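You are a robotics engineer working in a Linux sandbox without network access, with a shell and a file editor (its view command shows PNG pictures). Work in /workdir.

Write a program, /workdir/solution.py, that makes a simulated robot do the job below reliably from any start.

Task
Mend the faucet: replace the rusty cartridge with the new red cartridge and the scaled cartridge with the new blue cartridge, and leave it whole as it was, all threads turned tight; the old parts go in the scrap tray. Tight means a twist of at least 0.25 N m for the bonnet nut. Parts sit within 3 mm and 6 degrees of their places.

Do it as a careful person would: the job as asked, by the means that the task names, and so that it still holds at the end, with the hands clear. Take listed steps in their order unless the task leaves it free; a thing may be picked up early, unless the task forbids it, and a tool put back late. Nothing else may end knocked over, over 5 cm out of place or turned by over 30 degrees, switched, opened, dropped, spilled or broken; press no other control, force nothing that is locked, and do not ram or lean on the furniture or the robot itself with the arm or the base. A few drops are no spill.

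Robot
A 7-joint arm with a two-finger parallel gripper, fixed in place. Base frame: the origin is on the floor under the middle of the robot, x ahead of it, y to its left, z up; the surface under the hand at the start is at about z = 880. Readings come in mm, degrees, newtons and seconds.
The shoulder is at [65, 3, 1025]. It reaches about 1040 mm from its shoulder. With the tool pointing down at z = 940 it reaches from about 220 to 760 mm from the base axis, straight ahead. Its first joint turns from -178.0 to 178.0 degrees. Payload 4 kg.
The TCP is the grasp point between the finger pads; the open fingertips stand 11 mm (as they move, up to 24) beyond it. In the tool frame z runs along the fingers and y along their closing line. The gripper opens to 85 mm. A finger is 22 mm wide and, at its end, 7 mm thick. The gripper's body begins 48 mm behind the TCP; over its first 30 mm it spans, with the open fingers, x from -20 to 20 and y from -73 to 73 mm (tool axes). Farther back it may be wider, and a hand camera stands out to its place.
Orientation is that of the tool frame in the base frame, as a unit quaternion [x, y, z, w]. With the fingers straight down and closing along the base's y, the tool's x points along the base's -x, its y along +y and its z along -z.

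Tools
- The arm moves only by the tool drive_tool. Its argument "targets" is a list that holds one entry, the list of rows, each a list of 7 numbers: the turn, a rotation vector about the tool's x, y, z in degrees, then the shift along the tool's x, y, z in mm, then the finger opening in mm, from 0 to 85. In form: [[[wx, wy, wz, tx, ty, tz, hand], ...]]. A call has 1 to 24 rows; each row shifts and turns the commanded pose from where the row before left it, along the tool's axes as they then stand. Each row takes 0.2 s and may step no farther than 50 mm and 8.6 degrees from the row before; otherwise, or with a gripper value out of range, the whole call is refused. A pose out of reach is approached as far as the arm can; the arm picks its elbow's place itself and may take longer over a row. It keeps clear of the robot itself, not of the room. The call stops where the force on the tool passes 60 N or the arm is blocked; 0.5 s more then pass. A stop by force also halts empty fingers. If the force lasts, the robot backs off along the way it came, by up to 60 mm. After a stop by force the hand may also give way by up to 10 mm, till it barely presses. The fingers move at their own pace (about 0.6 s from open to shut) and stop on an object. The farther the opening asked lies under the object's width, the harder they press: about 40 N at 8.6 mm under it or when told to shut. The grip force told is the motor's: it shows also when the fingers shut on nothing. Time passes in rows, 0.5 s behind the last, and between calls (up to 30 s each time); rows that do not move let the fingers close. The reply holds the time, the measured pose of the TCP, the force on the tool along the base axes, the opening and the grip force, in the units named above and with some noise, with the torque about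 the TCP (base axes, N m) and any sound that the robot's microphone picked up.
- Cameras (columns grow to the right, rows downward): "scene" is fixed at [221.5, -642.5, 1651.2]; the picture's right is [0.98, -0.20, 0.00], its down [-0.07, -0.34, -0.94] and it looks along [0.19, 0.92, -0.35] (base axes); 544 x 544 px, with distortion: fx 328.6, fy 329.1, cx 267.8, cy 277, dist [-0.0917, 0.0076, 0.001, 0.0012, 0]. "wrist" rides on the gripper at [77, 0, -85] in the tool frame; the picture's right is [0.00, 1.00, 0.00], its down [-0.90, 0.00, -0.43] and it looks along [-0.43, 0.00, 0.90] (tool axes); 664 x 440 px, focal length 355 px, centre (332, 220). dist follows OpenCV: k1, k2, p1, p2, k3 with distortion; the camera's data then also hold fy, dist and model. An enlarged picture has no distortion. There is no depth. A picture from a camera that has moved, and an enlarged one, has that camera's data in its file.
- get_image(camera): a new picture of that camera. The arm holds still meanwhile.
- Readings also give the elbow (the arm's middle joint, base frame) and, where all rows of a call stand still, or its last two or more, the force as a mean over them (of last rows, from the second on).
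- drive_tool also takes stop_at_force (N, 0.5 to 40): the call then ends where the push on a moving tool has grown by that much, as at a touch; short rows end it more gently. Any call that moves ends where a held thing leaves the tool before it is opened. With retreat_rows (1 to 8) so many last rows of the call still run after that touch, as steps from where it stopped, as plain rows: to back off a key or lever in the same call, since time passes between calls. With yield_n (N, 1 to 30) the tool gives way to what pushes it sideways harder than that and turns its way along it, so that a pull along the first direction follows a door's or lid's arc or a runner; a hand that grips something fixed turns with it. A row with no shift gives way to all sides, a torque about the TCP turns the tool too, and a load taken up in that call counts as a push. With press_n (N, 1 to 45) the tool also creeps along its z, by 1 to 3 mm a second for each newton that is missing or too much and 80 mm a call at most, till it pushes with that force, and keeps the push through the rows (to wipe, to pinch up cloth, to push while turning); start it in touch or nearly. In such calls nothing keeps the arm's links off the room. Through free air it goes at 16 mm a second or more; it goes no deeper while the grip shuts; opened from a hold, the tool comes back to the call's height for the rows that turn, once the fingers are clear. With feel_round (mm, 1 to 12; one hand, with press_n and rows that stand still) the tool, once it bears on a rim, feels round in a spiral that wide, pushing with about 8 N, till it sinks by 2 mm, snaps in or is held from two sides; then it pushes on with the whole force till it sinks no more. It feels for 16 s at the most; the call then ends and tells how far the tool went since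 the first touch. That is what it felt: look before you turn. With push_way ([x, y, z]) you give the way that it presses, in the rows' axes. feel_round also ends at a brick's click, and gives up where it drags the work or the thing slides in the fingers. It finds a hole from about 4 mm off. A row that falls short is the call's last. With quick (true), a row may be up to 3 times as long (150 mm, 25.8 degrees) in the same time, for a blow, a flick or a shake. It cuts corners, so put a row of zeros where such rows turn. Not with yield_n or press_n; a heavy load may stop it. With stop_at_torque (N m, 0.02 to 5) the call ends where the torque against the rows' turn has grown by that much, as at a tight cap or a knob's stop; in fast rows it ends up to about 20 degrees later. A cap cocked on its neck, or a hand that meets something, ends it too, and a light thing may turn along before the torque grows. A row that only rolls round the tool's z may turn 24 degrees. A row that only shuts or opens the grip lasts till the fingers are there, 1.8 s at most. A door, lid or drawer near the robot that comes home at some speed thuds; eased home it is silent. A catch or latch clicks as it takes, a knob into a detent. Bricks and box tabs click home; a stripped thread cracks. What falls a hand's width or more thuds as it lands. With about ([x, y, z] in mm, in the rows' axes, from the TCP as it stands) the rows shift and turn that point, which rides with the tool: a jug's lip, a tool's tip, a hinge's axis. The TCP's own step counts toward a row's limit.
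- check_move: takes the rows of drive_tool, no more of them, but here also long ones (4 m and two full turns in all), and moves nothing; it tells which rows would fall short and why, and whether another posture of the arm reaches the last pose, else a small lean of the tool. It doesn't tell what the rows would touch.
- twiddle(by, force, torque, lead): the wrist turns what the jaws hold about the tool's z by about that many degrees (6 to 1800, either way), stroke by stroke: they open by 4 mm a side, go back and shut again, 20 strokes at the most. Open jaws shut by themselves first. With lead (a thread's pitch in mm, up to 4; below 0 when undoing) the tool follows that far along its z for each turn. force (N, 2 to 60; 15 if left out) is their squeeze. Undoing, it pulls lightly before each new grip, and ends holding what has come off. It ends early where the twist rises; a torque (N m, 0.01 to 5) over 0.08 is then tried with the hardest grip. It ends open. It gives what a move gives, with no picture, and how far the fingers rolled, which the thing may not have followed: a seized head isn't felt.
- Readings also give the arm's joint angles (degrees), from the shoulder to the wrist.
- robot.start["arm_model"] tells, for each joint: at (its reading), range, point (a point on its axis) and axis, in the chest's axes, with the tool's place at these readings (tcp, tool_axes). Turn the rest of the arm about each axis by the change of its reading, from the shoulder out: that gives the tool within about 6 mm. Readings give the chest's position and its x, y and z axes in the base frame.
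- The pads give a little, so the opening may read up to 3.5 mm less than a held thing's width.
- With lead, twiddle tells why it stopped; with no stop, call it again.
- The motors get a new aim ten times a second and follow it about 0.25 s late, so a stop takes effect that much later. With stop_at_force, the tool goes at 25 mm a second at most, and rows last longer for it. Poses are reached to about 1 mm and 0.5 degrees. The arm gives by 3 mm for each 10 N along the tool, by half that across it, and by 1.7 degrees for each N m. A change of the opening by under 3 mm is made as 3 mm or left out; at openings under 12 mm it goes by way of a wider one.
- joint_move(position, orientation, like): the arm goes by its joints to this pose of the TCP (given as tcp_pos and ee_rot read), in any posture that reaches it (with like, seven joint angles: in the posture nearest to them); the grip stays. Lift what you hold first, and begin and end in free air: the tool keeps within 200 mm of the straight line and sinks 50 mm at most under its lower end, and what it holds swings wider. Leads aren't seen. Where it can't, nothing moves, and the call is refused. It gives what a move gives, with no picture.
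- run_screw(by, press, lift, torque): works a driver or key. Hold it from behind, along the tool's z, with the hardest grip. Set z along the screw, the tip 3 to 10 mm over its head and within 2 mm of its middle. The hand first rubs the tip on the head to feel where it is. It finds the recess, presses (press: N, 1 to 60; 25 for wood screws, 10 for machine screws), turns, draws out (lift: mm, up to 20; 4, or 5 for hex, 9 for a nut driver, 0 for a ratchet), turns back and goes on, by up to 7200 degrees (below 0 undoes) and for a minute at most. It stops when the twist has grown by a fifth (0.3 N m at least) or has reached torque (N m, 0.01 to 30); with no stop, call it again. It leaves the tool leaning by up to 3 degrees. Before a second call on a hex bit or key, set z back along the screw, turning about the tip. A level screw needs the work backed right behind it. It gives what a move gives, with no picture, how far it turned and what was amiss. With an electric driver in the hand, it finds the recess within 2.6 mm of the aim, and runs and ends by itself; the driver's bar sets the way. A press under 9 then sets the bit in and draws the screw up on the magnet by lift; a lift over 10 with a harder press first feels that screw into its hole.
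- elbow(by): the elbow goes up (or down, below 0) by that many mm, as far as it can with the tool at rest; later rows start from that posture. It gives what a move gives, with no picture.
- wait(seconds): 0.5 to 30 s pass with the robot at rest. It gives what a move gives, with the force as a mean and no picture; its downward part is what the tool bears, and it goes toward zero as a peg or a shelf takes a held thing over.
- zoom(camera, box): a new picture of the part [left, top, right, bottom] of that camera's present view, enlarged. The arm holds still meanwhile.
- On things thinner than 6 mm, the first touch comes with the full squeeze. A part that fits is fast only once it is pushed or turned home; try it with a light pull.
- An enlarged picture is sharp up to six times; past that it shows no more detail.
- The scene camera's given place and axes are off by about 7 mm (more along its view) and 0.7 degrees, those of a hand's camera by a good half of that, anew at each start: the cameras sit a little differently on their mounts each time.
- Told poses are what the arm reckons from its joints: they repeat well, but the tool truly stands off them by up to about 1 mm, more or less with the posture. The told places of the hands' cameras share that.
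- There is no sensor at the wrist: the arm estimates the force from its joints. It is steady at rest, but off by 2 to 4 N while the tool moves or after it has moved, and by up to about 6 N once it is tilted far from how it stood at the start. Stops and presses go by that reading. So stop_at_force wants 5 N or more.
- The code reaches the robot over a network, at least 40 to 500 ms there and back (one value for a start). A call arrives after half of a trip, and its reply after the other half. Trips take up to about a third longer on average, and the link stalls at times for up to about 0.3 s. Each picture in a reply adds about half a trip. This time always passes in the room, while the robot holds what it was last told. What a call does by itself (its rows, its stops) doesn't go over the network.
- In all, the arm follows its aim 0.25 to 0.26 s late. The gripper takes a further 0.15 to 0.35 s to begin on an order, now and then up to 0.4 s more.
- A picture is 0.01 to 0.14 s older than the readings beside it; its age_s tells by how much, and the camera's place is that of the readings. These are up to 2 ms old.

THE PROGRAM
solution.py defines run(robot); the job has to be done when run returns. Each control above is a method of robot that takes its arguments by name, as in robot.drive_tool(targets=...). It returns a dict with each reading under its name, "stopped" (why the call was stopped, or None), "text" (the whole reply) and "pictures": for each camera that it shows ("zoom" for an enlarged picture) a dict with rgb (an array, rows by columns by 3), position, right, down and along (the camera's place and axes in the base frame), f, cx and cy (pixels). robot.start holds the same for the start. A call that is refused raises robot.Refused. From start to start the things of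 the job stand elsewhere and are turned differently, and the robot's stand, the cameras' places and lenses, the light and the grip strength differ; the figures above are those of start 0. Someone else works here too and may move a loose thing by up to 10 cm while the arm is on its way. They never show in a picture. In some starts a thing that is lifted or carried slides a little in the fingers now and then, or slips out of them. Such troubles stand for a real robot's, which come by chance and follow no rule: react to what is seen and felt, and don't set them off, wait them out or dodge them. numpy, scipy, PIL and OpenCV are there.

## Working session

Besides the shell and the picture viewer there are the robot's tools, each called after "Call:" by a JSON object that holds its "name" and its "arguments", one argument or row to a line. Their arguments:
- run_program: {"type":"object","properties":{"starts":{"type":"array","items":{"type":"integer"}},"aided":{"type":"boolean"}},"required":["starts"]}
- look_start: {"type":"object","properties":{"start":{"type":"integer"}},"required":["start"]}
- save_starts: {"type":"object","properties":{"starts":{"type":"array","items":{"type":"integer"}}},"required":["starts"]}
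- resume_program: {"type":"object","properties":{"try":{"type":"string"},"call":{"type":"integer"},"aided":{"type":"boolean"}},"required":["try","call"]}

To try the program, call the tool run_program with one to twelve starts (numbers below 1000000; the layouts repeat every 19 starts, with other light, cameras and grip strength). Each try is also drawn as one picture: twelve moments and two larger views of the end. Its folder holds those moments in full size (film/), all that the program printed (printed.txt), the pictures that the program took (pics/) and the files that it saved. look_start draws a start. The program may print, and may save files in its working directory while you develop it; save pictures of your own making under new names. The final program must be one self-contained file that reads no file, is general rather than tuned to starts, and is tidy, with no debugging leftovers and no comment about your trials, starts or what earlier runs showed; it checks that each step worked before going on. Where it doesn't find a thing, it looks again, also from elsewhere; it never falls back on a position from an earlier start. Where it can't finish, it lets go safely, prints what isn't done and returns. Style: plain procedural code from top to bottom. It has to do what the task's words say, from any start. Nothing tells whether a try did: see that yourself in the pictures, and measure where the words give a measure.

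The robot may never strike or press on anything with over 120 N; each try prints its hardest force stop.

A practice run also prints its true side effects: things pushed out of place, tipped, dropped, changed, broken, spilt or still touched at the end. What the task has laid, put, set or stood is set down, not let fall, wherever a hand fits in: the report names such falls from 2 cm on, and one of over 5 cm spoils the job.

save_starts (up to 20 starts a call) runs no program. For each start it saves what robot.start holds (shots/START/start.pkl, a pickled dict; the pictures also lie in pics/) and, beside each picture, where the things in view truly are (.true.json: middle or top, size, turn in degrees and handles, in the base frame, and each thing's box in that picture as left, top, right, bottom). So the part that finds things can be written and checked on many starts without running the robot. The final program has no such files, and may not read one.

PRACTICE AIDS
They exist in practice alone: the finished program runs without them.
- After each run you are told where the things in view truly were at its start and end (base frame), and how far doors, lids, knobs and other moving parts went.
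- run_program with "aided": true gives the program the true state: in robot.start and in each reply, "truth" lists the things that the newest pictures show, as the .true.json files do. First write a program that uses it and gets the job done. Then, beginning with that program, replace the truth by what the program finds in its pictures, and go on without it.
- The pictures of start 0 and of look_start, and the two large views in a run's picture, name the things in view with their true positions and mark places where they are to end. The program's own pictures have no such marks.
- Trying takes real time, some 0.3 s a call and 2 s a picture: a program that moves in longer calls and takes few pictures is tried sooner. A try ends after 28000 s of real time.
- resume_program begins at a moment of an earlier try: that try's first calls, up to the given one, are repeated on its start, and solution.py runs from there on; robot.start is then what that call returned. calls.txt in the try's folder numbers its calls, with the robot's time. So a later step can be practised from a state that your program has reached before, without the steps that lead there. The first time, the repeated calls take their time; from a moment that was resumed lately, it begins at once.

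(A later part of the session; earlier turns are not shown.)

```bash
cd /workdir; cat src/g_find.py
```

```text
# ---------------------------------------------------------------- finding the other things

def known_pixels(view):
    """Where the parts whose places are known show in this view."""
    mask = np.zeros(view['rgb'].shape[:2], np.uint8)
    for part in S['parts']:
        if part['place'] not in ('hand', 'lost'):
            points = part_points(part['shape'], part['foot'], part['axes'])
            cv2.fillConvexPoly(mask, cv2.convexHull(project(view, points).astype(np.int32)), 1)
    return cv2.dilate(mask, np.ones((11, 11))) > 0


def bare_pixels(view):
    """Where the picture shows bare bench: wide, smooth stretches of one hue."""
    light, slope = light_and_slope(view)
    _, patches, stats, _ = cv2.connectedComponentsWithStats((slope > 0.28).astype(np.uint8))
    rough = ((patches > 0) & (stats[patches, cv2.CC_STAT_AREA] > 60)) | (light.max(-1) < 7.5)
    hue, unclipped = light / light.mean(-1, keepdims=True), light.max(-1) < 15.6
    usual = np.median(hue[~rough & unclipped & (light.min(-1) > 9)], 0)
    rough |= unclipped & (np.linalg.norm(hue - usual, axis=-1) > 0.045)
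    _, patches, stats, _ = cv2.connectedComponentsWithStats(cv2.erode((~rough).astype(np.uint8), np.ones((5, 5))))
    return ((patches > 0) & (stats[patches, cv2.CC_STAT_AREA] > 4000)).astype(np.float32)


def survey():
    """Take wide pictures of the bench all round the faucet, to compare later ones with."""
    S['survey'] = []
    for along, front in ((190, 85), (190, -140), (0, -140), (-180, -140), (-180, 85), (0, 85)):
        place = on_faucet(along, front)
        view_from(place, 20, 320, [azimuth(place)])
        view = look()
        S['survey'].append(dict(view, known=known_pixels(view)))


def map_clutter():
    """Note how high other things stand on the bench: up to where some surveyed picture sees bare bench past them."""
    grid = level_grid(on_faucet(0, 0), 480, 4)
    bare = [bare_pixels(view) for view in S['survey']]
    solid, heights = (distances(obstacles(), grid + 2 * UP) > 14) & ~within_tray(grid), 0
    for height in range(2, 70, 8):
        for view, mask in zip(S['survey'], bare):
            solid &= sample(mask, project(view, grid + height * UP)) < 0.5
        heights += np.float32(8) * solid
    S['clutter'] = (grid[0, 0], heights)


def clutter_under(points):
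    """How many of these points are no higher than the things under them."""
    corner, heights = S['clutter']
    return np.sum(points[:, 2] < S['bench'] + sample(heights, (points - corner)[:, :2] / 4) - 1)


def overviews():
    """Each surveyed picture with a new one from the same pose."""
    S['grip'] = 85
    rise = max(S['bench'] + 200 - S['p'][2], 0)
    move(at_height(S['p'], min(S['p'][2] + rise, ceiling(S['p'], S['R']))))
    for before in S['survey']:
        travel(*before['hand'][:2])
        yield before, look()


def in_tray(x, y, height=0.0):
    middle, yaw = S['tray']
    return at_height(middle, S['bench'] + height) + x * heading(yaw) + y * heading(yaw + 90)


def within_tray(point):
    middle, yaw = S['tray']
    return (np.abs((point - middle) @ heading(np.array([yaw, yaw + 90])).T) < TRAY_HALF).all(-1)


def fit_tray(view):
    """Where the yellow tray fits best in this view: score, middle and direction."""
    grid, shade = level_grid(on_faucet(0, 0), 460, 4), tint(view['rgb'], 'yellow')
    yellow, seen = 1.0, True
    for level in (grid + 3 * UP, grid + (TRAY_HEIGHT - 1) * UP):
        pixels = project(view, level)
        yellow = np.minimum(yellow, np.clip(8 * sample(shade, pixels) - 3.2, -1, 1))
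        seen = seen & in_picture(view, pixels) & ((level - view['p']) @ view['R'][:, 2] > 0)
    patch, fits = level_grid(np.zeros(3), 120, 4), []
    for yaw in range(0, 180, 3):
        beyond = (np.abs(patch @ heading(np.array([yaw, yaw + 90])).T) - TRAY_HALF).max(-1)
        inner, outer = beyond < 0, (beyond > 0) & (beyond < 20)
        score = cv2.filter2D(yellow * seen, -1, (inner / inner.sum() - 0.5 * outer / outer.sum()).astype(np.float32))
        fits.append((score.max(), grid.reshape(-1, 3)[score.argmax()], yaw))
    return max(fits, key=lambda fit: fit[0])


def find_tray():
    """Look straight at the tray where it was last seen, and all round if it is not there."""
    seen = S['tray'] or max((fit_tray(view) for view in S['survey']), key=lambda fit: fit[0])[1:]
    for _ in range(3):
        view_from(seen[0], 22, 300)
        score, *seen = fit_tray(look())
        if score > 0.9:
            S['tray'] = seen
            return
        seen = max((fit_tray(view) for _, view in overviews()), key=lambda fit: fit[0])[1:]
    raise Trouble('the scrap tray is not to be seen')


def middle_of(part):
    return part['foot'] + part['shape']['top'] / 2 * part['axes'][:, 2]


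def parts_at(place):
    return [part for part in S['parts'] if part['place'] == place]


def beside(part):
    """The part, and all that shares its valve with it."""
    return parts_at(part['place']) if part['place'] in S['valves'] else [part]


def top_of(side):
    return max(parts_at(side), key=lambda part: (part['shape']['seated'], part['shape']['top']))


def bare_shape(part):
    """What shows of the part's shape: a valve hides a cartridge's body."""
    shape = part['shape']
    if shape is CARTRIDGE and part['place'] in S['valves']:
        return {'drums': shape['drums'][1:], 'circles': shape['circles'][:1]}
    return shape


def sight(part, reach):
    """Look for a standing part from here, within reach of its known place: its foot and axes, or None."""
    view = look_closely(middle_of(part), reach + (55 if part['shape'] is HANDLE else 32))
    share, foot, axes = fit_nearby(view, bare_shape(part), part['foot'], part['axes'], reach)
    return (foot, axes) if share > 0.4 else None


def shift_valve(side, shift):
    for part in parts_at(side):
        part['foot'] = part['foot'] + shift


def follow_valve(side):
    """Look at the valve's top part, from two sides if it seems shifted. Tells by how much, or None if it is not seen."""
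    top, shifts, yaws = top_of(side), [], ()
    for _ in range(3):
        view_from(middle_of(top), 20, 150, yaws, parts_at(side))
        found = sight(top, 10)
        yaws = yaw_and_lean(S['R'])[0] + np.array([-120, 120])
        if found:
            top['axes'] = found[1]
            shifts.append(found[0] - top['foot'])
            if np.linalg.norm(shifts[-1]) < 0.9:
                return 0.0
        if len(shifts) == 2:
            shift_valve(side, np.mean(shifts, 0))
            return np.linalg.norm(np.mean(shifts, 0))
    return None


def refind_faucet():
    """Find the stand again after it was shifted: the two valves' top parts at their spacing."""
    fits = {side: [] for side in S['valves']}
    for side, found in fits.items():
        top = top_of(side)
        shape = {key: bare_shape(top)[key] for key in ('drums', 'circles')}
        for front in (-60, 60):
            view_from(middle_of(top) + front * heading(faucet_line() + 90), 15, 260, [faucet_line()], parts_at(side))
            view = look()
            for foot in level_grid(top['foot'], 120, 40).reshape(-1, 3):
                share, foot, _ = fit_shift(view, shape, foot, np.eye(3), 22)
                found.append((share, foot - top['foot']))
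    pairs = [(hot[0] * cold[0], hot[1], cold[1]) for hot in fits['hot'] for cold in fits['cold']
             if abs(apart(cap_of('hot') + hot[1], cap_of('cold') + cold[1]) - VALVE_SPACING) < 5]
    score, *shifts = max(pairs, key=lambda pair: pair[0], default=[0])
    if score > 0.2:
        for side, shift in zip(('hot', 'cold'), shifts):
            shift_valve(side, shift)


def check_valve(side):
    """Make sure that the valve's top part is there, and follow the faucet if it has shifted."""
    shift = follow_valve(side)
    if shift is None:
        refind_faucet()
    if shift is None or shift > 3:
        shifts = {each: follow_valve(each) for each in S['valves']}
        if shifts[side] is None:
            top = top_of(side)
            if top['shape'] is not SEAT:
                top['place'] = 'lost'
            raise Trouble(f"the {top['name']} is not to be seen on the faucet")


def coloured_spots(view, colour):
    """Places where something of this colour shows at the height of a cartridge's collar, other than the caps."""
    shade = cv2.GaussianBlur(tint(view['rgb'], colour), (0, 0), 3)
    caps = project(view, [middle_of(valve['handle']) + 14 * UP for valve in S['valves'].values()])
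    pixels = [pixel for pixel in peaks(shade, 0.45, 8, 25)[0] if np.linalg.norm(caps - pixel, axis=1).min() > 15]
    points = on_plane(view, np.reshape(pixels, (-1, 2)), S['bench'] + 33)
    return [point for point in points if apart(point, on_faucet(0, 0)) < 400 and distances(obstacles(), point) > 8]


def find_cartridge(part):
    """Find a new cartridge among the spots of its colour, the nearest to the faucet first."""
    spots = [spot for view in S['survey'] for spot in coloured_spots(view, part['colour'])]
    for spot in sorted(spots, key=lambda spot: apart(spot, on_faucet(0, 0)))[:8]:
        part['foot'] = at_height(spot, S['bench'])
        view_from(middle_of(part), 20, 190)
        found = sight(part, 16)
        if found:
            part.update(foot=found[0], place='bench')
            return
    search(part)


def news(before, view, colour):
    """How much there is round each pixel that was not there before, or that has the colour."""
    light, slope = light_and_slope(view)
    pixels = np.dstack(np.meshgrid(np.arange(light.shape[1]), np.arange(light.shape[0])))
    source = project(before, on_plane(view, pixels, S['bench'] + 20))
    old = sample(light_and_slope(before)[0], source)
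    old += np.median(light - old, axis=(0, 1))
    change = np.maximum(light - cv2.dilate(old, np.ones((5, 5))), cv2.erode(old, np.ones((5, 5))) - light).max(-1)
    new = (change > 0.8) & (cv2.dilate(slope, np.ones((9, 9))) > 0.4) & in_picture(before, source) & ~before['known']
    if colour:
        new |= tint(view['rgb'], colour) > 0.45
    return cv2.GaussianBlur((new & ~known_pixels(view)).astype(np.float32), (0, 0), 14, borderType=cv2.BORDER_CONSTANT)


def changed_spots(part):
    """Places on the bench or the stand where something new shows, each with how clearly."""
    grid = level_grid(on_faucet(0, 0, 18), 450, 5)
    local = (grid - on_faucet(0, 0)) @ turn(faucet_line() * UP)
    grid[(np.abs(local[..., :2]) < STAND[1][:2]).all(-1), 2] += STAND[2][2] - 4
    seen = np.sort([sample(news(before, view, part['colour']), project(view, grid)) for before, view in overviews()], 0)
    score = (seen[-1] + 0.5 * seen[-2] + 0.25 * seen[-3]) * (np.linalg.norm(grid - SHOULDER, axis=-1) < 760)
    return [(height, grid[row, column]) for (column, row), height in zip(*peaks(score, 0.12, 8, 13))]


def collar_colour(views, foot, axes):
    """Red or blue if a cartridge at this pose shows that colour, else None."""
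    ring = heading(np.arange(0, 360, 15.0)) @ axes.T
    pixels = []
    for view in views:
        facing = ring[ring @ unit(view['p'] - foot) > 0]
        points = foot + np.vstack([13 * facing + 32 * axes[:, 2], 15 * facing + 29 * axes[:, 2]])
        pixels.extend(sample(view['rgb'], project(view, points)))
    return next((colour for colour in ('red', 'blue') if np.median(tint(np.array(pixels), colour)) > 0.3), None)


def identify(part, spot):
    """Look at a spot from three sides for a part in any pose. Tells whether it is there, and notes how."""
    shape, side, bench = part['shape'], part['side'], S['bench']
    part['place'], S['grip'] = 'lost', 85
    seat = S['valves'][side]['seat']['foot']
    on_valve = apart(spot, seat) < 14
    views, yaws = [], ()
    for _ in range(3):
        view_from(spot, 32, 240, yaws, parts_at(side) if on_valve else ())
        views.append(look_closely(spot, 80))
        yaws = [yaw_and_lean(views[0]['hand'][1])[0] + 120 * len(views)]
    if on_valve:
        levels = bench + shape['seated'] + np.arange(0, 31 if shape is not NUT else 55, 3)
    else:
        levels = bench + np.array([46, 50, 54, 58, 62] if spot[2] > bench + 45 else [4] if within_tray(spot) else [0])
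    share, foot, axes = fit_anyhow(views, shape, spot, levels)
    if share < 0.4 or (shape is CARTRIDGE and collar_colour(views, foot, axes) != part['colour']):
        return False
    if any(other['place'] != 'lost' and other['shape'] is shape and np.linalg.norm(other['foot'] - foot) < 20
           for other in S['parts']):
        return False
    part.update(foot=foot, axes=axes, place='astray')
    if axes[2, 2] > 0.992:
        upright = turn(bearing(axes[:, 0]) * UP)
        if apart(foot, seat) < 2.5:
            part.update(foot=at_height(seat, foot[2]), axes=upright, place=side)
        elif foot[2] < bench + 8:
            place = 'tray' if within_tray(foot) else 'bench'
            part.update(foot=at_height(foot, bench + TRAY_FLOOR * (place == 'tray')), axes=upright, place=place)
    return True


def search(part):
    """Find a part that is not where it was left: on its valve, or wherever the bench has changed."""
    part['place'], last = 'lost', part['foot']
    on_valve = S['valves'][part['side']]['seat']['foot'] + (part['shape']['seated'] - SEAT['seated'] + 25) * UP
    spots = changed_spots(part) + [(0.6 if apart(last, on_valve) < 60 else 0.2, on_valve)]
    for _, spot in sorted(spots, key=lambda entry: apart(entry[1], last) / 1500 - entry[0]):
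        if identify(part, spot):
            return
    raise Trouble(f"the {part['name']} is not to be seen")


def find_ports(part):
    """Turn the cartridge's axes to its two dark ports, seen from the side."""
    angles, yaws, seen, brass = np.arange(360.0), (), [], []
    for _ in range(3):
        view_from(part['foot'] + 14 * UP, 42, 250, yaws, [part])
        view = look_closely(part['foot'] + 14 * UP, 25)
        rough = fit_shift(view, CARTRIDGE, part['foot'], part['axes'], 3, view['R'])
        share, foot, _ = fit_finely([view], CARTRIDGE, *rough[1:], view['R'].T[:2])
        if share < 0.45:
            raise Trouble(f"the {part['name']} has moved")
        ring = foot + 11.3 * heading(angles) + np.arange(12.5, 16)[:, None, None] * UP
        facing = (np.abs(wrap(angles - bearing(view['p'] - foot))) < 52) & in_sight(view, ring[0])
        r, g, b = sample(view['rgb'], project(view, ring[:, facing])).mean(0).T
        seen.extend(angles[facing])
        brass.extend((r - b) / (r + g + b + 30))
        unseen = np.setdiff1d(angles % 180, np.array(seen) % 180)
        if len(unseen) < 10:
            break
        gap = bearing(heading(2 * unseen).sum(0)) / 2
        yaws = (gap, gap + 180)
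    spins = np.arange(0, 180, 0.5)
    inside = np.clip((22.5 - np.abs(wrap(np.array(seen) - spins[:, None], 180))) / 2, 0, 1)
    match = [-np.corrcoef(port, brass)[0, 1] if port.std() else 0 for port in inside]
    if max(match) < 0.6:
        raise Trouble(f"the ports of the {part['name']} do not show")
    part['axes'] = turn(spins[np.argmax(match)] * UP)


def locate(part):
    """Find exactly where a part is now."""
    if part['place'] in S['valves']:
        return check_valve(part['place'])
    if part['place'] == 'lost' or (part['place'] == 'astray' and not identify(part, middle_of(part))):
        search(part)
    if part['place'] in ('bench', 'tray'):
        S['grip'] = 85
        view_from(middle_of(part), 20, 190, without=[part])
        found = sight(part, 14)
        if not found:
            part['place'] = 'lost'
            raise Trouble(f"the {part['name']} has moved")
        part['foot'], part['axes'] = found


def parking_goals(part):
    """Feet and spins for standing a part on bare bench behind the faucet."""
    middle, near = on_faucet(0, -125), part['foot']
    spots = np.array([on_faucet(along, front) for along in range(-170, 171, 10) for front in range(-170, -89, 10)])
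    view_from(middle + 0.4 * ((near - middle) @ heading(faucet_line())) * heading(faucet_line()),
              24, 340, [faucet_line() + 90])
    view = look()
    bare = sample(bare_pixels(view), project(view, level_grid(middle, 280, 2))) > 0.9
    room_map = 2 * cv2.distanceTransform(bare.astype(np.uint8), cv2.DIST_L2, 5)
    free = sample(room_map, (spots - middle)[:, :2] / 2 + 140)
    blocks = obstacles([part])
    cost = [apart(spot, near) - 4 * min(bare, 55) - 2 * min(distances(blocks, spot + 20 * UP), 65)
            if bare > 36 and apart(spot, SHOULDER) < 620 else np.inf for spot, bare in zip(spots, free)]
    goals = []
    for index in np.argsort(cost)[:12]:
        for spin in range(0, 360, 15) if np.isfinite(cost[index]) else ():
            tip = spots[index] + 55 * heading(spin)
            if part['shape'] is not HANDLE or sample(room_map, (tip - middle)[:2] / 2 + 140) > 18:
                goals.append((spots[index], spin))
    if not goals:
        raise Trouble(f"there is no room on the bench for the {part['name']}")
    return goals


def tray_goals(part):
    """Feet and spins for standing a part in the tray, clear of the walls and of what is in it."""
    spots = [in_tray(x, y, TRAY_FLOOR) for x in (-18, 0, 18) for y in (-36, 0, 36)]
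    spots = [spot for spot in spots if all(apart(spot, other['foot']) > 50 for other in parts_at('tray') if other is not part)]
    return [(spot, spin) for spot in sorted(spots, key=lambda spot: apart(spot, SHOULDER)) for spin in range(0, 360, 20)]


def valve_goals(part, side):
    """Feet and spins for a part on its valve: the lever outward, the ports across the faucet, the nut on its thread."""
    shape, line = part['shape'], faucet_line()
    foot = at_height(S['valves'][side]['seat']['foot'], S['bench'] + shape['seated'])
    if shape is HANDLE:
        return [(foot, line if side == 'hot' else line + 180)]
    if shape is CARTRIDGE:
        return [(foot, line + 90), (foot, line - 90)]
    return [(foot + THREAD_LENGTH * UP, spin) for spin in range(0, 360, 15)]
```

```bash
cd /workdir; cat src/h_carry.py src/i_screw.py src/z_run.py
```

```text
# ---------------------------------------------------------------- picking up and putting down

def points_of(part):
    return part_points(part['shape'], part['foot'], part['axes'])


def clear_height(place, without=None):
    """The height at which a fingertip or a foot passes over this place."""
    if place in S['valves']:
        return 14 + max(part['foot'][2] + part['shape']['top'] for part in parts_at(place) if part is not without)
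    if place == 'astray':
        return 50 + points_of(without)[:, 2].min()
    return S['bench'] + 14 + (TRAY_HEIGHT if place == 'tray' else 0)


def effort(p, R):
    return abs(last_joint(p, R) - last_joint(S['p'], S['R']))


def hazard(blocks, points, poses):
    """A cost for the hand in these poses, for coming near things; without end if it cannot be there."""
    spare = room(blocks, points, poses) if all(reachable(p, R) for p, R in poses) else 0
    p, R = poses[0]
    return 150 * max(11 - spare, 0) + 200 * clutter_under(p + points @ R.T) if spare > 2 else np.inf


def best_placing(part, grasp, place, goals):
    """The best way to set down a part that is held by this grasp: cost, hand pose, and which goal."""
    blocks = obstacles([part] + (parts_at(place) if place in S['valves'] else []))
    offset, axes = grasp['hold']
    stand, upright = offset + axes @ grasp['stance'][0], axes @ grasp['stance'][1]
    lift = (clear_height(place, part) - goals[0][0][2]) * UP
    points, options = hand_points(grasp['open']), []
    for spot, spin in goals:
        R = turn(spin * UP) @ upright.T
        p = spot - R @ stand
        if grasp['spins'] is None or abs(wrap(spin - grasp['spins'])) < 40:
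            options.append((2 * apart(spot, goals[0][0]) + 0.4 * effort(p, R), p, R, (spot, spin)))
    best = (np.inf, None, None, None)
    for cost, p, R, goal in sorted(options, key=lambda option: option[0]):
        if cost < best[0] and reachable(p + lift, R):
            best = min(best, (cost + hazard(blocks, points, [(p, R), (p + lift, R)]), p, R, goal), key=lambda way: way[0])
    return best


def approaches(part):
    """Tool axes for gripping a part, each with the direction that is to end upward: its own z, or else its side."""
    axes = part['axes']
    axis = axes[:, 2]
    if abs(axis[2]) < 0.7:
        frames = [hand_axes(bearing(axis) + twist) for twist in (0, 180, 90, 270)]
    else:
        twists = (0, 180, 15, -15, 165, -165, 90, -90) if part['shape'] is HANDLE else range(0, 360, 10)
        frames = [axes @ turn([0 if axis[2] > 0 else 180, 0, 0]) @ hand_axes(twist) for twist in twists]
    for frame in frames:
        ups = [axis]
        if abs(axis[2]) < 0.7:
            ups.append(unit(UP - axis * axis[2]))
        elif axis[2] < 0 and (part['shape'] is not HANDLE or abs(frame[:, 1] @ axes[:, 0]) > 0.7):
            ups = [frame[:, 0], -frame[:, 0]]
        for pitch in range(-60, 61, 12):
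            R = frame @ turn([0, pitch, 0])
            yield from ((R, up) for up in ups if min(-R[2, 2], -R[:, 2] @ up) > 0.48 and abs(R[:, 1] @ up) < 0.3)


def grasps(part):
    """Ways to grip a part and then to stand it up or lay it down, each with a cost."""
    shape, foot, axes = part['shape'], part['foot'], part['axes']
    points, tilted = points_of(part), abs(axes[2, 2]) < 0.7
    for R, up in approaches(part):
        line, lay = R[:, 1], up @ axes[:, 2] < 0.5
        by_lever = shape is HANDLE and abs(line @ axes[:, 0]) > 0.7
        endwise = by_lever or abs(line @ axes[:, 2]) > 0.7
        stance = (np.zeros(3), np.eye(3))
        if lay:
            spot = points.mean(0) + ((points - points.mean(0)) @ up).min() * up
            stance = ((spot - foot) @ axes, axes.T @ np.column_stack([axes[:, 2], np.cross(up, axes[:, 2]), up]))
        leans = np.degrees(np.arccos(np.clip([-R[2, 2], -R[:, 2] @ up], -1, 1)))
        cost = 15 * leans.sum() + 20 * np.ptp(leans) + 2000 * abs(line[2]) + 1000 * endwise
        cost += lay * (2500 + 2000 * part['laid'])
        if shape is HANDLE and not endwise:
            cost += 1150 * abs(line @ axes[:, 0])
        for index, (height, width) in enumerate(shape['grips']):
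            p = foot + (height + 6 * (by_lever and tilted)) * axes[:, 2]
            if endwise:
                span = (points - p) @ line
                p, width = p + (span.min() + span.max()) / 2 * line, np.ptp(span)
            tips = np.array([(x, y, fingertip(width) - 0.5) for x in (-11, 11) for y in (-width / 2, width / 2)]) @ R.T
            for way in (UP, up):
                p = p + way * max((points @ way).min() + 1 - ((p + tips) @ way).min(), 0)
            grasp = {'p': p, 'R': R, 'hold': ((foot - p) @ R, R.T @ axes), 'stance': stance, 'width': width,
                     'plain': not (index or endwise or lay), 'lay': lay,
                     'spins': faucet_line() - 90 if lay and tilted else None}
            if shape is HANDLE and part['place'] in S['valves']:
                cost += 12 * max(apart(p - HAND_LENGTH * R[:, 2], SHOULDER) - STRONG_REACH, 0)
            for slack in (17, 8):
                yield cost + 600 * index + 60 * (17 - slack) + effort(p, R), dict(grasp, open=min(width + slack, 85))


def best_grasp(part, place, goals):
    """The plainest grasp that has room both here and at the goal, or None."""
    blocks, best = obstacles(beside(part)), (np.inf, None)
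    top = max(points_of(part)[:, 2].max() + 14, clear_height(part['place'], part))
    for cost, grasp in sorted(grasps(part), key=lambda option: option[0]):
        p, R = grasp['p'], grasp['R']
        cost += 1500 * sum(np.linalg.norm(p - q) < 12 and R[:, 2] @ Q[:, 2] > 0.95 and abs(R[:, 1] @ Q[:, 1]) > 0.9
                           for q, Q in part['misses'])
        if cost >= best[0] or not (grasp['plain'] or {place, part['place']}.isdisjoint(S['valves'])):
            continue
        grasp['above'] = above = at_height(p, top + TIP + 3)
        cost += hazard(blocks, hand_points(grasp['open']), [(p, R), ((p + above) / 2, R), (above, R)])
        if cost < best[0]:
            best = min(best, (cost + best_placing(part, grasp, place, goals)[0], grasp), key=lambda option: option[0])
    return best[1]


def draw_off(part):
    """Free the held part from its valve by a light pull, else by short brisk ones. Tells whether it came."""
    p, R = S['p'], S['R']
    if feel_to(p + 8 * UP, R, force=10):
        return True
    for step in () if part['shape'] is NUT else (6, 9, 17):
        move(p + 16 * UP, R, step)
        if S['p'][2] - p[2] > 12 and S['force'][2] > -12:
            return True
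        move(p, R, step=4)
    return False


def pick_up(part, grasp):
    """Take a part by this grasp and lift it clear."""
    source, p, R, above = part['place'], grasp['p'], grasp['R'], grasp['above']
    S['grip'] = grasp['open']
    travel(above, R)
    found = sight(part, 6)
    if not found or (source not in ('bench', 'tray') and apart(found[0], part['foot']) > 2.5 + 2.5 * (source == 'astray')):
        raise Trouble(f"the {part['name']} has moved")
    if source in ('bench', 'tray'):
        p, above = p + found[0] - part['foot'], above + found[0] - part['foot']
        part['foot'], part['axes'] = found
    settle(above, R)
    part['misses'].append((p, R))
    if not feel_to(p, R):
        move(above, R)
        raise Trouble(f"the fingers met something on their way round the {part['name']}")
    settle(p, R)
    if abs(set_grip(0) - grasp['width']) < 4:
        offset = (part['foot'] - S['p']) @ S['R']
        grasp.update(width=S['width'], hold=(np.array([offset[0], grasp['hold'][0][1], offset[2]]), S['R'].T @ part['axes']))
        clear = S['p'] + (clear_height(source, part) - points_of(part)[:, 2].min()) * UP
        S['held'] = part
        part.update(place='hand', grasp=grasp)
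        if source in ('bench', 'tray') or draw_off(part):
            part.update(misses=[], laid=part['laid'] + grasp['lay'])
            return move(clear, R, step=5)
        S['held'], part['place'] = None, source
    set_grip(grasp['open'])
    move(above, R)
    if part['shape'] is NUT and source in S['valves']:
        turn_nut(source, 360)
    raise Trouble(f"the {part['name']} did not come along")


def has_slid(part):
    """See whether the held part has slid between the fingers; if so, take note of how it sits now."""
    shape, (offset, axes) = part['shape'], part['grasp']['hold']
    view = look_closely(S['p'] + S['R'] @ (offset + shape['top'] / 2 * axes[:, 2]), 72 if shape is HANDLE else 42)
    p, R = S['p'], S['R']
    foot, axes = p + R @ offset, R @ axes
    shifts, turns = R.T[[0, 2]], [R[:, 1], axes[:, 2]] if shape is HANDLE else [R[:, 1]]
    near = fit_finely([view], shape, foot, axes, shifts, turns)
    pivots = [turn(pitch * R[:, 1]) for pitch in range(-24, 25, 6)]
    far = max((fit_shift(view, shape, p + Q @ (foot - p), Q @ axes, 14, R[:, [0, 2, 1]]) for Q in pivots),
              key=lambda fit: fit[0])
    far = fit_finely([view], shape, *far[1:], shifts, turns)
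    share, new_foot, new_axes = far if far[0] > near[0] + 0.08 else near
    slid = share > 0.4 and (np.linalg.norm(new_foot - foot) > 3 or angle_between(axes, new_axes) > 3.5)
    if slid:
        part['grasp']['hold'] = ((new_foot - p) @ R, R.T @ new_axes)
    return slid


def hover(part, place, goals):
    """Carry the held part to just over the best of the goals: the hand's pose for setting it down, and that goal."""
    _, p, R, goal = best_placing(part, part['grasp'], place, goals)
    if goal is None:
        raise Trouble(f"the hand has no room to put the {part['name']} down")
    above = p + (clear_height(place) - goal[0][2]) * UP
    travel(above, R)
    settle(above, R)
    return p, R, goal


def put_down(part, place, goals):
    """Carry the held part to one of the goals, lower it by touch and let go."""
    shape, grasp, on_valve = part['shape'], part['grasp'], place in S['valves']
    p, R, goal = hover(part, place, goals)
    if has_slid(part):
        if on_valve:
            raise Trouble(f"the {part['name']} has slid in the fingers")
        p, R, goal = hover(part, place, sorted(goals, key=lambda other: apart(other[0], goal[0])))
    if place == 'tray' and apart(fit_tray(look())[1], S['tray'][0]) > 12:
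        raise Trouble('the scrap tray has moved')
    above, down = S['p'], [float(x) for x in -R[2]]
    feel_to(p - 5 * UP, R)
    if on_valve and S['p'][2] - p[2] > 4.5:
        drive([[0] * 6] * 2, press_n=12, feel_round=3, push_way=down)
    if S['p'][2] - p[2] > (4.5 if on_valve else 8):
        move(above, R, step=5)
        raise Trouble(f"the {part['name']} met something on its way down")
    if on_valve and shape is not NUT:
        drive([[0] * 6] * 10, press_n=15, push_way=down)
        move(S['p'] + 0.3 * UP * max(S['force'][2] - 3, 0))
    part.update(foot=p + R @ grasp['hold'][0], axes=R @ grasp['hold'][1])
    S['held'], part['place'] = None, place if part['axes'][2, 2] > 0.99 else 'astray'
    set_grip(grasp['open'])
    move(at_height(S['p'], max(clear_height(place), points_of(part)[:, 2].max() + 14) + TIP + 3))


def goals_at(part, place):
    if place == 'bench':
        return parking_goals(part)
    if place == 'tray':
        find_tray()
        return tray_goals(part)
    check_valve(place)
    if part['shape'] is CARTRIDGE:
        find_ports(part)
    return valve_goals(part, place)


def carry(part, place):
    """Take a part one stage nearer to its place: straight there, else by way of the bench. Tells where it went."""
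    if S['held']:
        goal = 'bench' if place in S['valves'] or part['grasp']['lay'] else place
        put_down(part, goal, goals_at(part, goal))
        return goal
    direct = part['place'] == 'bench' if place in S['valves'] else place == 'tray' and part['place'] != 'astray'
    for goal in [place] * direct + ['bench']:
        goals = goals_at(part, goal)
        grasp = best_grasp(part, goal, goals)
        if grasp:
            pick_up(part, grasp)
            put_down(part, goal, goals)
            return goal
    if place == 'tray' and within_tray(middle_of(part)):
        part['place'] = place
        return place
    raise Trouble(f"the hand has no room to take the {part['name']}")


def bring(part, place):
    """Take a part to the bench, the tray or a valve, and see that it is there."""
    went = None
    for _ in range(12):
        try:
            if not S['held']:
                locate(part)
                if part['place'] == place and (went == place or place == 'bench'):
                    return
            went = None
            went = carry(part, place)
        except Trouble as trouble:
            print(f'Trying again: {trouble}.')
    raise Trouble(f"the {part['name']} could not be brought to its place")


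# ---------------------------------------------------------------- turning the nuts

def free_sweep(side):
    """The first and last yaw of the widest roll that the open hand can make round this valve's nut."""
    p = at_height(S['valves'][side]['seat']['foot'], S['bench'] + NUT['seated'] + NUT_GRIP)
    blocks, points = obstacles(parts_at(side)), hand_points(NUT_OPENING)
    sweeps = [[]]
    for yaw in azimuth(p) + np.arange(5 - ROLL_RANGE, ROLL_RANGE, 5):
        if room(blocks, points, [(p, hand_axes(yaw))]) > 9:
            sweeps[-1].append(yaw)
        else:
            sweeps.append([])
    widest = max(sweeps, key=len)
    if len(widest) < 10:
        raise Trouble(f'the hand has no room to turn the {side} bonnet nut')
    return widest[0], widest[-1]


def turn_nut(side, angle):
    """Turn a nut stroke by stroke: undo it by this angle, or (below 0) do it up till it is tight. Tells if it is."""
    nut, way = S['valves'][side]['nut'], np.sign(angle)
    first, last = free_sweep(side)[::int(way)]
    seated = S['bench'] + NUT['seated']
    S['grip'] = NUT_OPENING
    if apart(S['p'], nut['foot']) > 3:
        travel(at_height(nut['foot'], clear_height(side) + TIP), hand_axes(first))
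    move(at_height(nut['foot'], S['p'][2]), hand_axes(first))
    if not feel_to(nut['foot'] + NUT_GRIP * UP):
        move(at_height(S['p'], clear_height(side) + TIP))
        raise Trouble(f"the fingers met something on their way round the {nut['name']}")
    turned, stops = 0.0, 0
    while turned < abs(angle) - 5 and stops < 2:
        settle(nut['foot'] + NUT_GRIP * UP, hand_axes(first))
        if abs(set_grip(0) - NUT_WIDTH) > 4:
            break
        if way > 0:
            stroke, stopped = roll(min(last - first, angle - turned), 14, THREAD_PITCH)
        else:
            drive([[0, 0, 0, 0, 0, 1.0]])
            stroke, stopped = roll(last - first, 10 if turned + first - last < 750 else 3.4, THREAD_PITCH,
                                   stop_at_torque=TIGHT_TORQUE * (1 if turned < 1400 else 0.7))
        turned += stroke
        stops = (stops + 1 if stroke < 25 else 1) if stopped else 0
        height = nut['foot'][2] + way * stroke / 360 * THREAD_PITCH
        nut['foot'] = at_height(nut['foot'], np.clip(height, seated, seated + THREAD_LENGTH))
        set_grip(NUT_OPENING)
        if turned < abs(angle) - 5 and stops < 2:
            roll(-way * max(stroke, 1), 22)
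    move(at_height(S['p'], clear_height(side) + TIP))
    if stops == 2:
        nut['foot'] = at_height(nut['foot'], seated)
    return stops == 2 and turned > 600


# ---------------------------------------------------------------- the job

def fit_nut(side):
    """Put the nut on and turn it tight; if it does not run true, take it off and begin anew."""
    nut = S['valves'][side]['nut']
    for _ in range(3):
        bring(nut, side)
        if turn_nut(side, -2000):
            return check_valve(side)
        print(f"Trying again: the {nut['name']} did not come tight.")
        turn_nut(side, 360)
    raise Trouble(f"the {nut['name']} does not come tight")


def press_cap(side):
    """Press a handle down with the fingertips. Tells whether it snapped in, or sits as low as it did at first."""
    home = False
    for force in (25, 45, 45, 45):
        if not touch_cap(side):
            break
        home = force > 25 and S['p'][2] < S['touches'][side] + 0.55
        if home or 'snap' in drive([[0] * 6] * 12, press_n=force)['text']:
            home = True
            break
    move(cap_of(side) + (TIP + 20) * UP, step=6)
    set_grip(85)
    return home


def fit_handle(side):
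    """Put the handle on and press it home, with its lever as it was."""
    handle = S['valves'][side]['handle']
    for _ in range(3):
        bring(handle, side)
        home = press_cap(side)
        check_valve(side)
        if home and abs(wrap(bearing(handle['axes'][:, 0]) - valve_goals(handle, side)[0][1])) < 4:
            return
        print(f"Trying again: the {handle['name']} does not sit as it should.")
    raise Trouble(f"the {handle['name']} does not go home")


def mend(side):
    valve = S['valves'][side]
    bring(valve['handle'], 'bench')
    check_valve(side)
    turn_nut(side, 1100)
    bring(valve['nut'], 'bench')
    bring(valve['old'], 'tray')
    bring(valve['new'], side)
    fit_nut(side)
    fit_handle(side)


def run(robot):
    S.update(robot=robot, mount=np.zeros(6), bench=880.0, grip=85, held=None, tray=None)
    note(robot.start)
    lens = view_of(robot.start['pictures']['wrist'])
    S.update(lens=lens, eye=(lens['p'] - S['p']) @ S['R'], eye_axes=S['R'].T @ lens['R'], eye_offset=np.zeros(3))
    try:
        measure_faucet()
        survey()
        find_tray()
        for valve in S['valves'].values():
            find_cartridge(valve['new'])
        map_clutter()
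        for side in S['valves']:
            mend(side)
        print('Both cartridges are replaced and the faucet is whole again.')
    except Trouble as trouble:
        print(f'Not finished: {trouble}.')
    move(at_height(S['p'], min(S['p'][2] + 60, ceiling(S['p'], S['R']))))
```

```bash
cd /workdir; cat dev/trace.py dev/y0.py dev/y1.py dev/lg.sh dev/rl.sh dev/g5.py dev/ed.py dev/final.py; ls runs | tail -15; ls runs/031_start10 | head -30
```

```text
# ======== development tracing
import builtins as _b, pickle as _pk, time as _tm, re as _re, traceback as _tb
np.set_printoptions(precision=2,suppress=True,linewidth=220)
_D={'n':0,'truth':None,'clock':0,'depth':0,'meta':{},'snap':{}}
def log(*a):
    with open('log.txt','a') as f: _b.print('%4d %5.0f '%(_D['n'],_D['clock'])+'  '*_D['depth'],*a,file=f)
def print(*a):
    log('PRINT',*a); _b.print(_D['n'],*a)
class _Proxy:
    def __init__(s,r): s._r=r; s.start=r.start; s.Refused=r.Refused
    def __getattr__(s,name):
        def call(**k):
            if 'lens' in S: _D['snap'][_D['n']]=_pk.dumps({k:(dict(v,rgb=None,edges=None) if k=='lens' else v) for k,v in S.items() if k not in('robot','survey','clutter')})
            _D['n']+=1
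            r=getattr(s._r,name)(**k)
            if r.get('truth') is not None and r.get('pictures'): _D['truth']=r['truth']
            if 'clock' in r: _D['clock']=r['clock']
            _D['last']=r
            heard=_re.findall(r'heard.*',r['text'])
            if name in('zoom','get_image'):
                h=S.get('held')
                _D['meta'][_D['n']]=dict(eye=S['eye'],eye_axes=S['eye_axes'],eye_offset=S['eye_offset'],p=S['p'],R=S['R'],width=S['width'],mount=S['mount'],bench=S['bench'],truth=r.get('truth'),held=h and dict(h),parts=[dict(q) for q in S.get('parts',[])])
            elif r['stopped'] or heard or 'short' in r['text'] or k.get('press_n'):
                log('>',name,{a:b for a,b in k.items() if a not in('targets','push_way')},'stop:',(r['stopped'] or '')[:70],heard,np.array(r['tcp_pos']),'F',np.array(r['force']),'Tz',r['wrist_torque'][2],'w',r['grip_width'], r['text'][:150].replace('\n',' | ') if 'short' in r['text'] or k.get('feel_round') else '')
            return r
        return call
def _truth(part):
    T=_D['truth'] or []
    n=part['name']; key='bonnet nut' if 'nut' in n else n.replace('handle','lever handle')
    c=[t for t in T if t['name']==key and 'centre' in t]
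    if not c: return None
    ref=S['p'] if part['place']=='hand' or part['foot'] is None else part['foot']
    return min(c,key=lambda t:np.linalg.norm(np.array(t['centre'])-ref))
def _ts(t): return '-' if t is None else 'T%s yaw%s tilt%s z%s'%(t['centre'],t['yaw'],t['tilt'],t['foot_top_z'])
def _fmt(x):
    if isinstance(x,dict): return x.get('name','{}')
    if isinstance(x,(list,tuple)): return '[%d]'%len(x) if len(x)>4 else '('+' '.join(_fmt(y) for y in x)+')'
    if isinstance(x,np.ndarray): return str(x) if x.ndim==1 else ('ax%.1f/%.1f'%(bearing(x[:,0]),np.degrees(np.arccos(min(1,abs(x[2,2]))))) if x.shape==(3,3) else 'arr')
    if isinstance(x,float): return '%.2f'%x
    return str(x)
def _trace(name,enter=False,extra=None):
    if name not in globals(): return
    f=globals()[name]
    def g(*a,**k):
        if enter: log(name,*map(_fmt,a)); _D['depth']+=1
        t=_tm.process_time()
        try: r=f(*a,**k)
        except Exception as e:
            if enter: _D['depth']-=1
            log('!!',name,repr(e)); raise
        if enter: _D['depth']-=1
        if not enter or r is not None or extra: log(name,*([] if enter else map(_fmt,a)),'->',_fmt(r),extra(a,r) if extra else '',('cpu%.1f'%(_tm.process_time()-t) if _tm.process_time()-t>1.5 and not enter else ''))
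        return r
    globals()[name]=g
for _n in ('bring','pick_up','put_down','turn_nut','check_valve','find_cartridge','parking_goals','measure_faucet','survey','find_tray','refind_faucet','draw_off','press_cap','search'): _trace(_n,True)
for _n in ('follow_valve','fit_nearby','fit_tray','free_sweep','roll'): _trace(_n)
_trace('fit_mount',extra=lambda a,r:'eye %s off %s mount %s bench %.2f %s %s'%(S['eye'],S['eye_offset'],S['mount'],S['bench'],cap_of('hot'),cap_of('cold')))
_trace('changed_spots',extra=lambda a,r:' '.join('%.2f%s'%(h,p.round()) for h,p in r))
_trace('collar_colour')
_trace('fit_anyhow',extra=lambda a,r:'mid %s z %s x %s'%(r[1]+a[1]['top']/2*r[2][:,2],r[2][:,2],r[2][:,0]))
_trace('identify',extra=lambda a,r:a[0]['place']+' '+_ts(_truth(a[0])))
_trace('best_grasp',extra=lambda a,r:r and 'p %s z %s yaw %.0f w %.1f/%.0f lay %s'%(r['p'],r['R'][:,2],yaw_and_lean(r['R'])[0],r['width'],r['open'],r['lay']))
_trace('sight',extra=lambda a,r:_ts(_truth(a[0])))
_trace('find_ports',extra=lambda a,r:'spin %.1f %s'%(bearing(a[0]['axes'][:,0]),_ts(_truth(a[0]))))
_trace('has_slid',extra=lambda a,r:'hold %s pitch %.1f | p %s %s %s'%(a[0]['grasp']['hold'][0],np.degrees(np.arcsin(a[0]['grasp']['hold'][1][0,2])),S['p'],_fmt(S['R']),_ts(_truth(a[0]))))
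_trace('feel_to',extra=lambda a,r:'at %s F %s'%(S['p'],S['force']))
_trace('travel',extra=lambda a,r:'err %.1f j %s drift %.0f'%(np.linalg.norm(S['p']-a[0]),S['joints'].round(),wrap(S['joints'][6]-last_joint(S['p'],S['R']))))
_ff=fit_finely
def fit_finely(view,shape,foot,axes,shifts,turns=(),slacks=(0.6,0.3)):
    r=_ff(view,shape,foot,axes,shifts,turns,slacks)
    if len(view)>1: log('  multi %.2f'%r[0],r[1],r[2][:,2],r[2][:,0]) if r[0]>0.3 else 0
    if S.get('held') and shape is S['held']['shape'] and len(turns): log('  inhand %.2f'%r[0],(r[1]-S['p'])@S['R']-S['held']['grasp']['hold'][0],'%.1f'%angle_between(r[2],S['R']@S['held']['grasp']['hold'][1]))
    return r
_run=run
def run(robot):
    try: _run(_Proxy(robot))
    except Exception: log(_tb.format_exc()); _b.print('CRASH',_tb.format_exc()[-300:])
    finally:
        log('END cpu %.0f'%_tm.process_time())
        _pk.dump(_D['meta'],open('meta.pkl','wb')); _pk.dump(_D['snap'],open('snap.pkl','wb')); _pk.dump([{k:x for k,x in v.items() if k!='edges'} for v in S.get('survey',[])],open('survey.pkl','wb')); _pk.dump(S.get('clutter'),open('clutter.pkl','wb'))
def restore(robot,run,n):
    S.update(_pk.loads(_pk.load(open(f'/workdir/runs/{run}/snap.pkl','rb'))[n])); S['robot']=robot; _D['n']=n
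    S['survey']=_pk.load(open(f'/workdir/runs/{run}/survey.pkl','rb'))
    S['clutter']=_pk.load(open(f'/workdir/runs/{run}/clutter.pkl','rb'))
    S['lens']['rgb']=np.zeros((440,664,3),np.uint8); S['lens'].pop('edges',0)
    for q in S['parts']: q['shape']={26:NUT if 'rests' in q['shape'] or 'grip' in q['shape'] else SEAT,69:CARTRIDGE,28.5:HANDLE}[q['shape']['top']]

def drop(part, along, front, height, lean, speed=0, yaw=None):
    locate(part)
    goals=parking_goals(part); g=best_grasp(part,'bench',goals); pick_up(part,g)
    p=on_faucet(along,front,height); R=hand_axes(yaw_and_lean(S['R'])[0] if yaw is None else yaw,np.array(lean,float))
    travel(p,R)
    S['held']=None; S['grip']=85
    d=S['R'].T@(speed*heading(faucet_line()))
    drive([[0,0,0,*d]]*3); part.update(place='lost',foot=S['p']); rest(5)
    log('DROPPED',part['name'],S['p'])
def recover(part,place='bench'):
    try: bring(part,place); log('RECOVERED',part['name'],_ts(_truth(part)))
    except Trouble as t: log('FAILED',t); raise
def prelude(robot):
    S.update(robot=robot, mount=np.zeros(6), bench=880.0, grip=85, held=None, tray=None)
    note(robot.start)
    lens = view_of(robot.start['pictures']['wrist'])
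    S.update(lens=lens, eye=(lens['p'] - S['p']) @ S['R'], eye_axes=S['R'].T @ lens['R'], eye_offset=np.zeros(3))
    measure_faucet(); survey(); find_tray()
    for valve in S['valves'].values(): find_cartridge(valve['new'])
    map_clutter(); valve=S['valves']['hot']
    bring(valve['handle'], 'bench'); check_valve('hot'); turn_nut('hot', 1100); bring(valve['nut'], 'bench')
    log('PRELUDE DONE')
_id=identify
_cnt=[0]
def identify(part,spot):
    _cnt[0]+=1
    if _cnt[0]>_LIM[0]: raise RuntimeError('dev limit')
    return _id(part,spot)
_LIM=[12]
def _run(robot):
    prelude(robot); v=S['valves']['hot']
    for part,args in ((v['old'],(40,-110,130,(50,0,0))),(v['nut'],(0,-120,90,(55,0,0))),(v['handle'],(0,-120,90,(55,0,0)))):
        drop(part,*args); recover(part)
#!/bin/bash
# compact log
grep -vE "^.{11} *(travel|fit_nearby|parking_goals|free_sweep|check_valve|put_down|pick_up)|force on the tool changed" /workdir/runs/$1/log.txt | sed -E 's/ +/ /g; s/drive_tool//; s/ax0.0\/0.0//g; s/cartridge/cart/g; s/bonnet //g' | cut -c1-${2:-200}
#!/bin/bash
# recovery log
bash /workdir/dev/lg.sh $1 ${2:-215} | sed -n "/${3:-DROPPED}/,\$p" | grep -vE "multi|inhand|collar_colour|feel_to.*True|draw_off|^ [0-9]+ [0-9]+ (bring|search) |follow_valve|fit_tray" | sed -E 's/\(\{\} \{\} \{\}\) \{\} \[[^]]*\] \[[^]]*\]//; s/ bench \[[0-9]+\]//; s/np.//g'
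exec(open('/workdir/dev/env.py').read())
import time
def load(run,n):
    S.update(pickle.loads(pickle.load(open(f'/workdir/runs/{run}/snap.pkl','rb'))[n]))
    S['survey']=pickle.load(open(f'/workdir/runs/{run}/survey.pkl','rb'))
    for q in S['parts']: q['shape']={26:NUT if 'rests' in q['shape'] else SEAT,69:CARTRIDGE,28.5:HANDLE}[q['shape']['top']]; q.setdefault('laid',0)
if __name__=='__main__':
  ims=[]
  for run,n0,n in (('030_start14',100,251),('030_start10',100,257)):
    load(run,n0); t=time.time(); map_clutter(); print('map',time.time()-t)
    ims.append(cv2.resize(cv2.applyColorMap((S['clutter'][1]*3.5).astype(np.uint8),cv2.COLORMAP_VIRIDIS)[::-1,:,::-1],None,fx=3,fy=3))
    load(run,n)
    goals=[(on_faucet(a,-120),s) for a in (-80,-70,-60) for s in range(0,360,15)]
    for q in S['parts']:
        if q['place'] in('astray','bench') or q['name']=='cold handle':
            t=time.time(); g=best_grasp(q,'bench',goals); print(q['name'],q['place'],'%.1fs'%(time.time()-t),g and (g['p'],g['R'][:,2],g['width'],g['open'],g['lay']))
  sheet(ims,2)
def sub(p,a,b,new):
    p='/workdir/'+p; s=open(p).read(); i=s.index(a); j=s.index(b,i+1) if b else len(s)
    open(p,'w').write(s[:i]+new+s[j:])
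def rep(p,a,b):
    p='/workdir/'+p; s=open(p).read(); assert a in s,(p,a); open(p,'w').write(s.replace(a,b))
import sys,glob,pickle,numpy as np
for run in sorted(glob.glob('/workdir/runs/'+sys.argv[1]),key=lambda r:int(r.split('start')[1])):
    M=pickle.load(open(run+'/meta.pkl','rb')); L={}; F={}
    for n,m in M.items():
        for t in m['truth'] or []:
            if 'centre' in t: L[t['name']]=t; F.setdefault(t['name'],t)
    w=lambda a:(a+90)%180-90
    st=L['faucet stand']
    print(run.split('/')[-1],'stand',np.array(st['centre'])-F['faucet stand']['centre'],' '.join('%s dyaw %+d z%d t%d|'%(k[:4],w(L[k]['yaw']-st['yaw']),L[k]['centre'][2],L[k]['tilt']) for k in ('red cartridge','blue cartridge','hot lever handle','cold lever handle') if k in L))
028_start11
028_start12
028_start13
028_start14
028_start15
028_start16
028_start17
028_start18
028_start9
029_start10
029_start14
030_start10
030_start14
031_start10
031_start14
calls.txt
clutter.pkl
film
film.png
log.txt
meta.pkl
pics
printed.txt
snap.pkl
solution.py
survey.pkl
```

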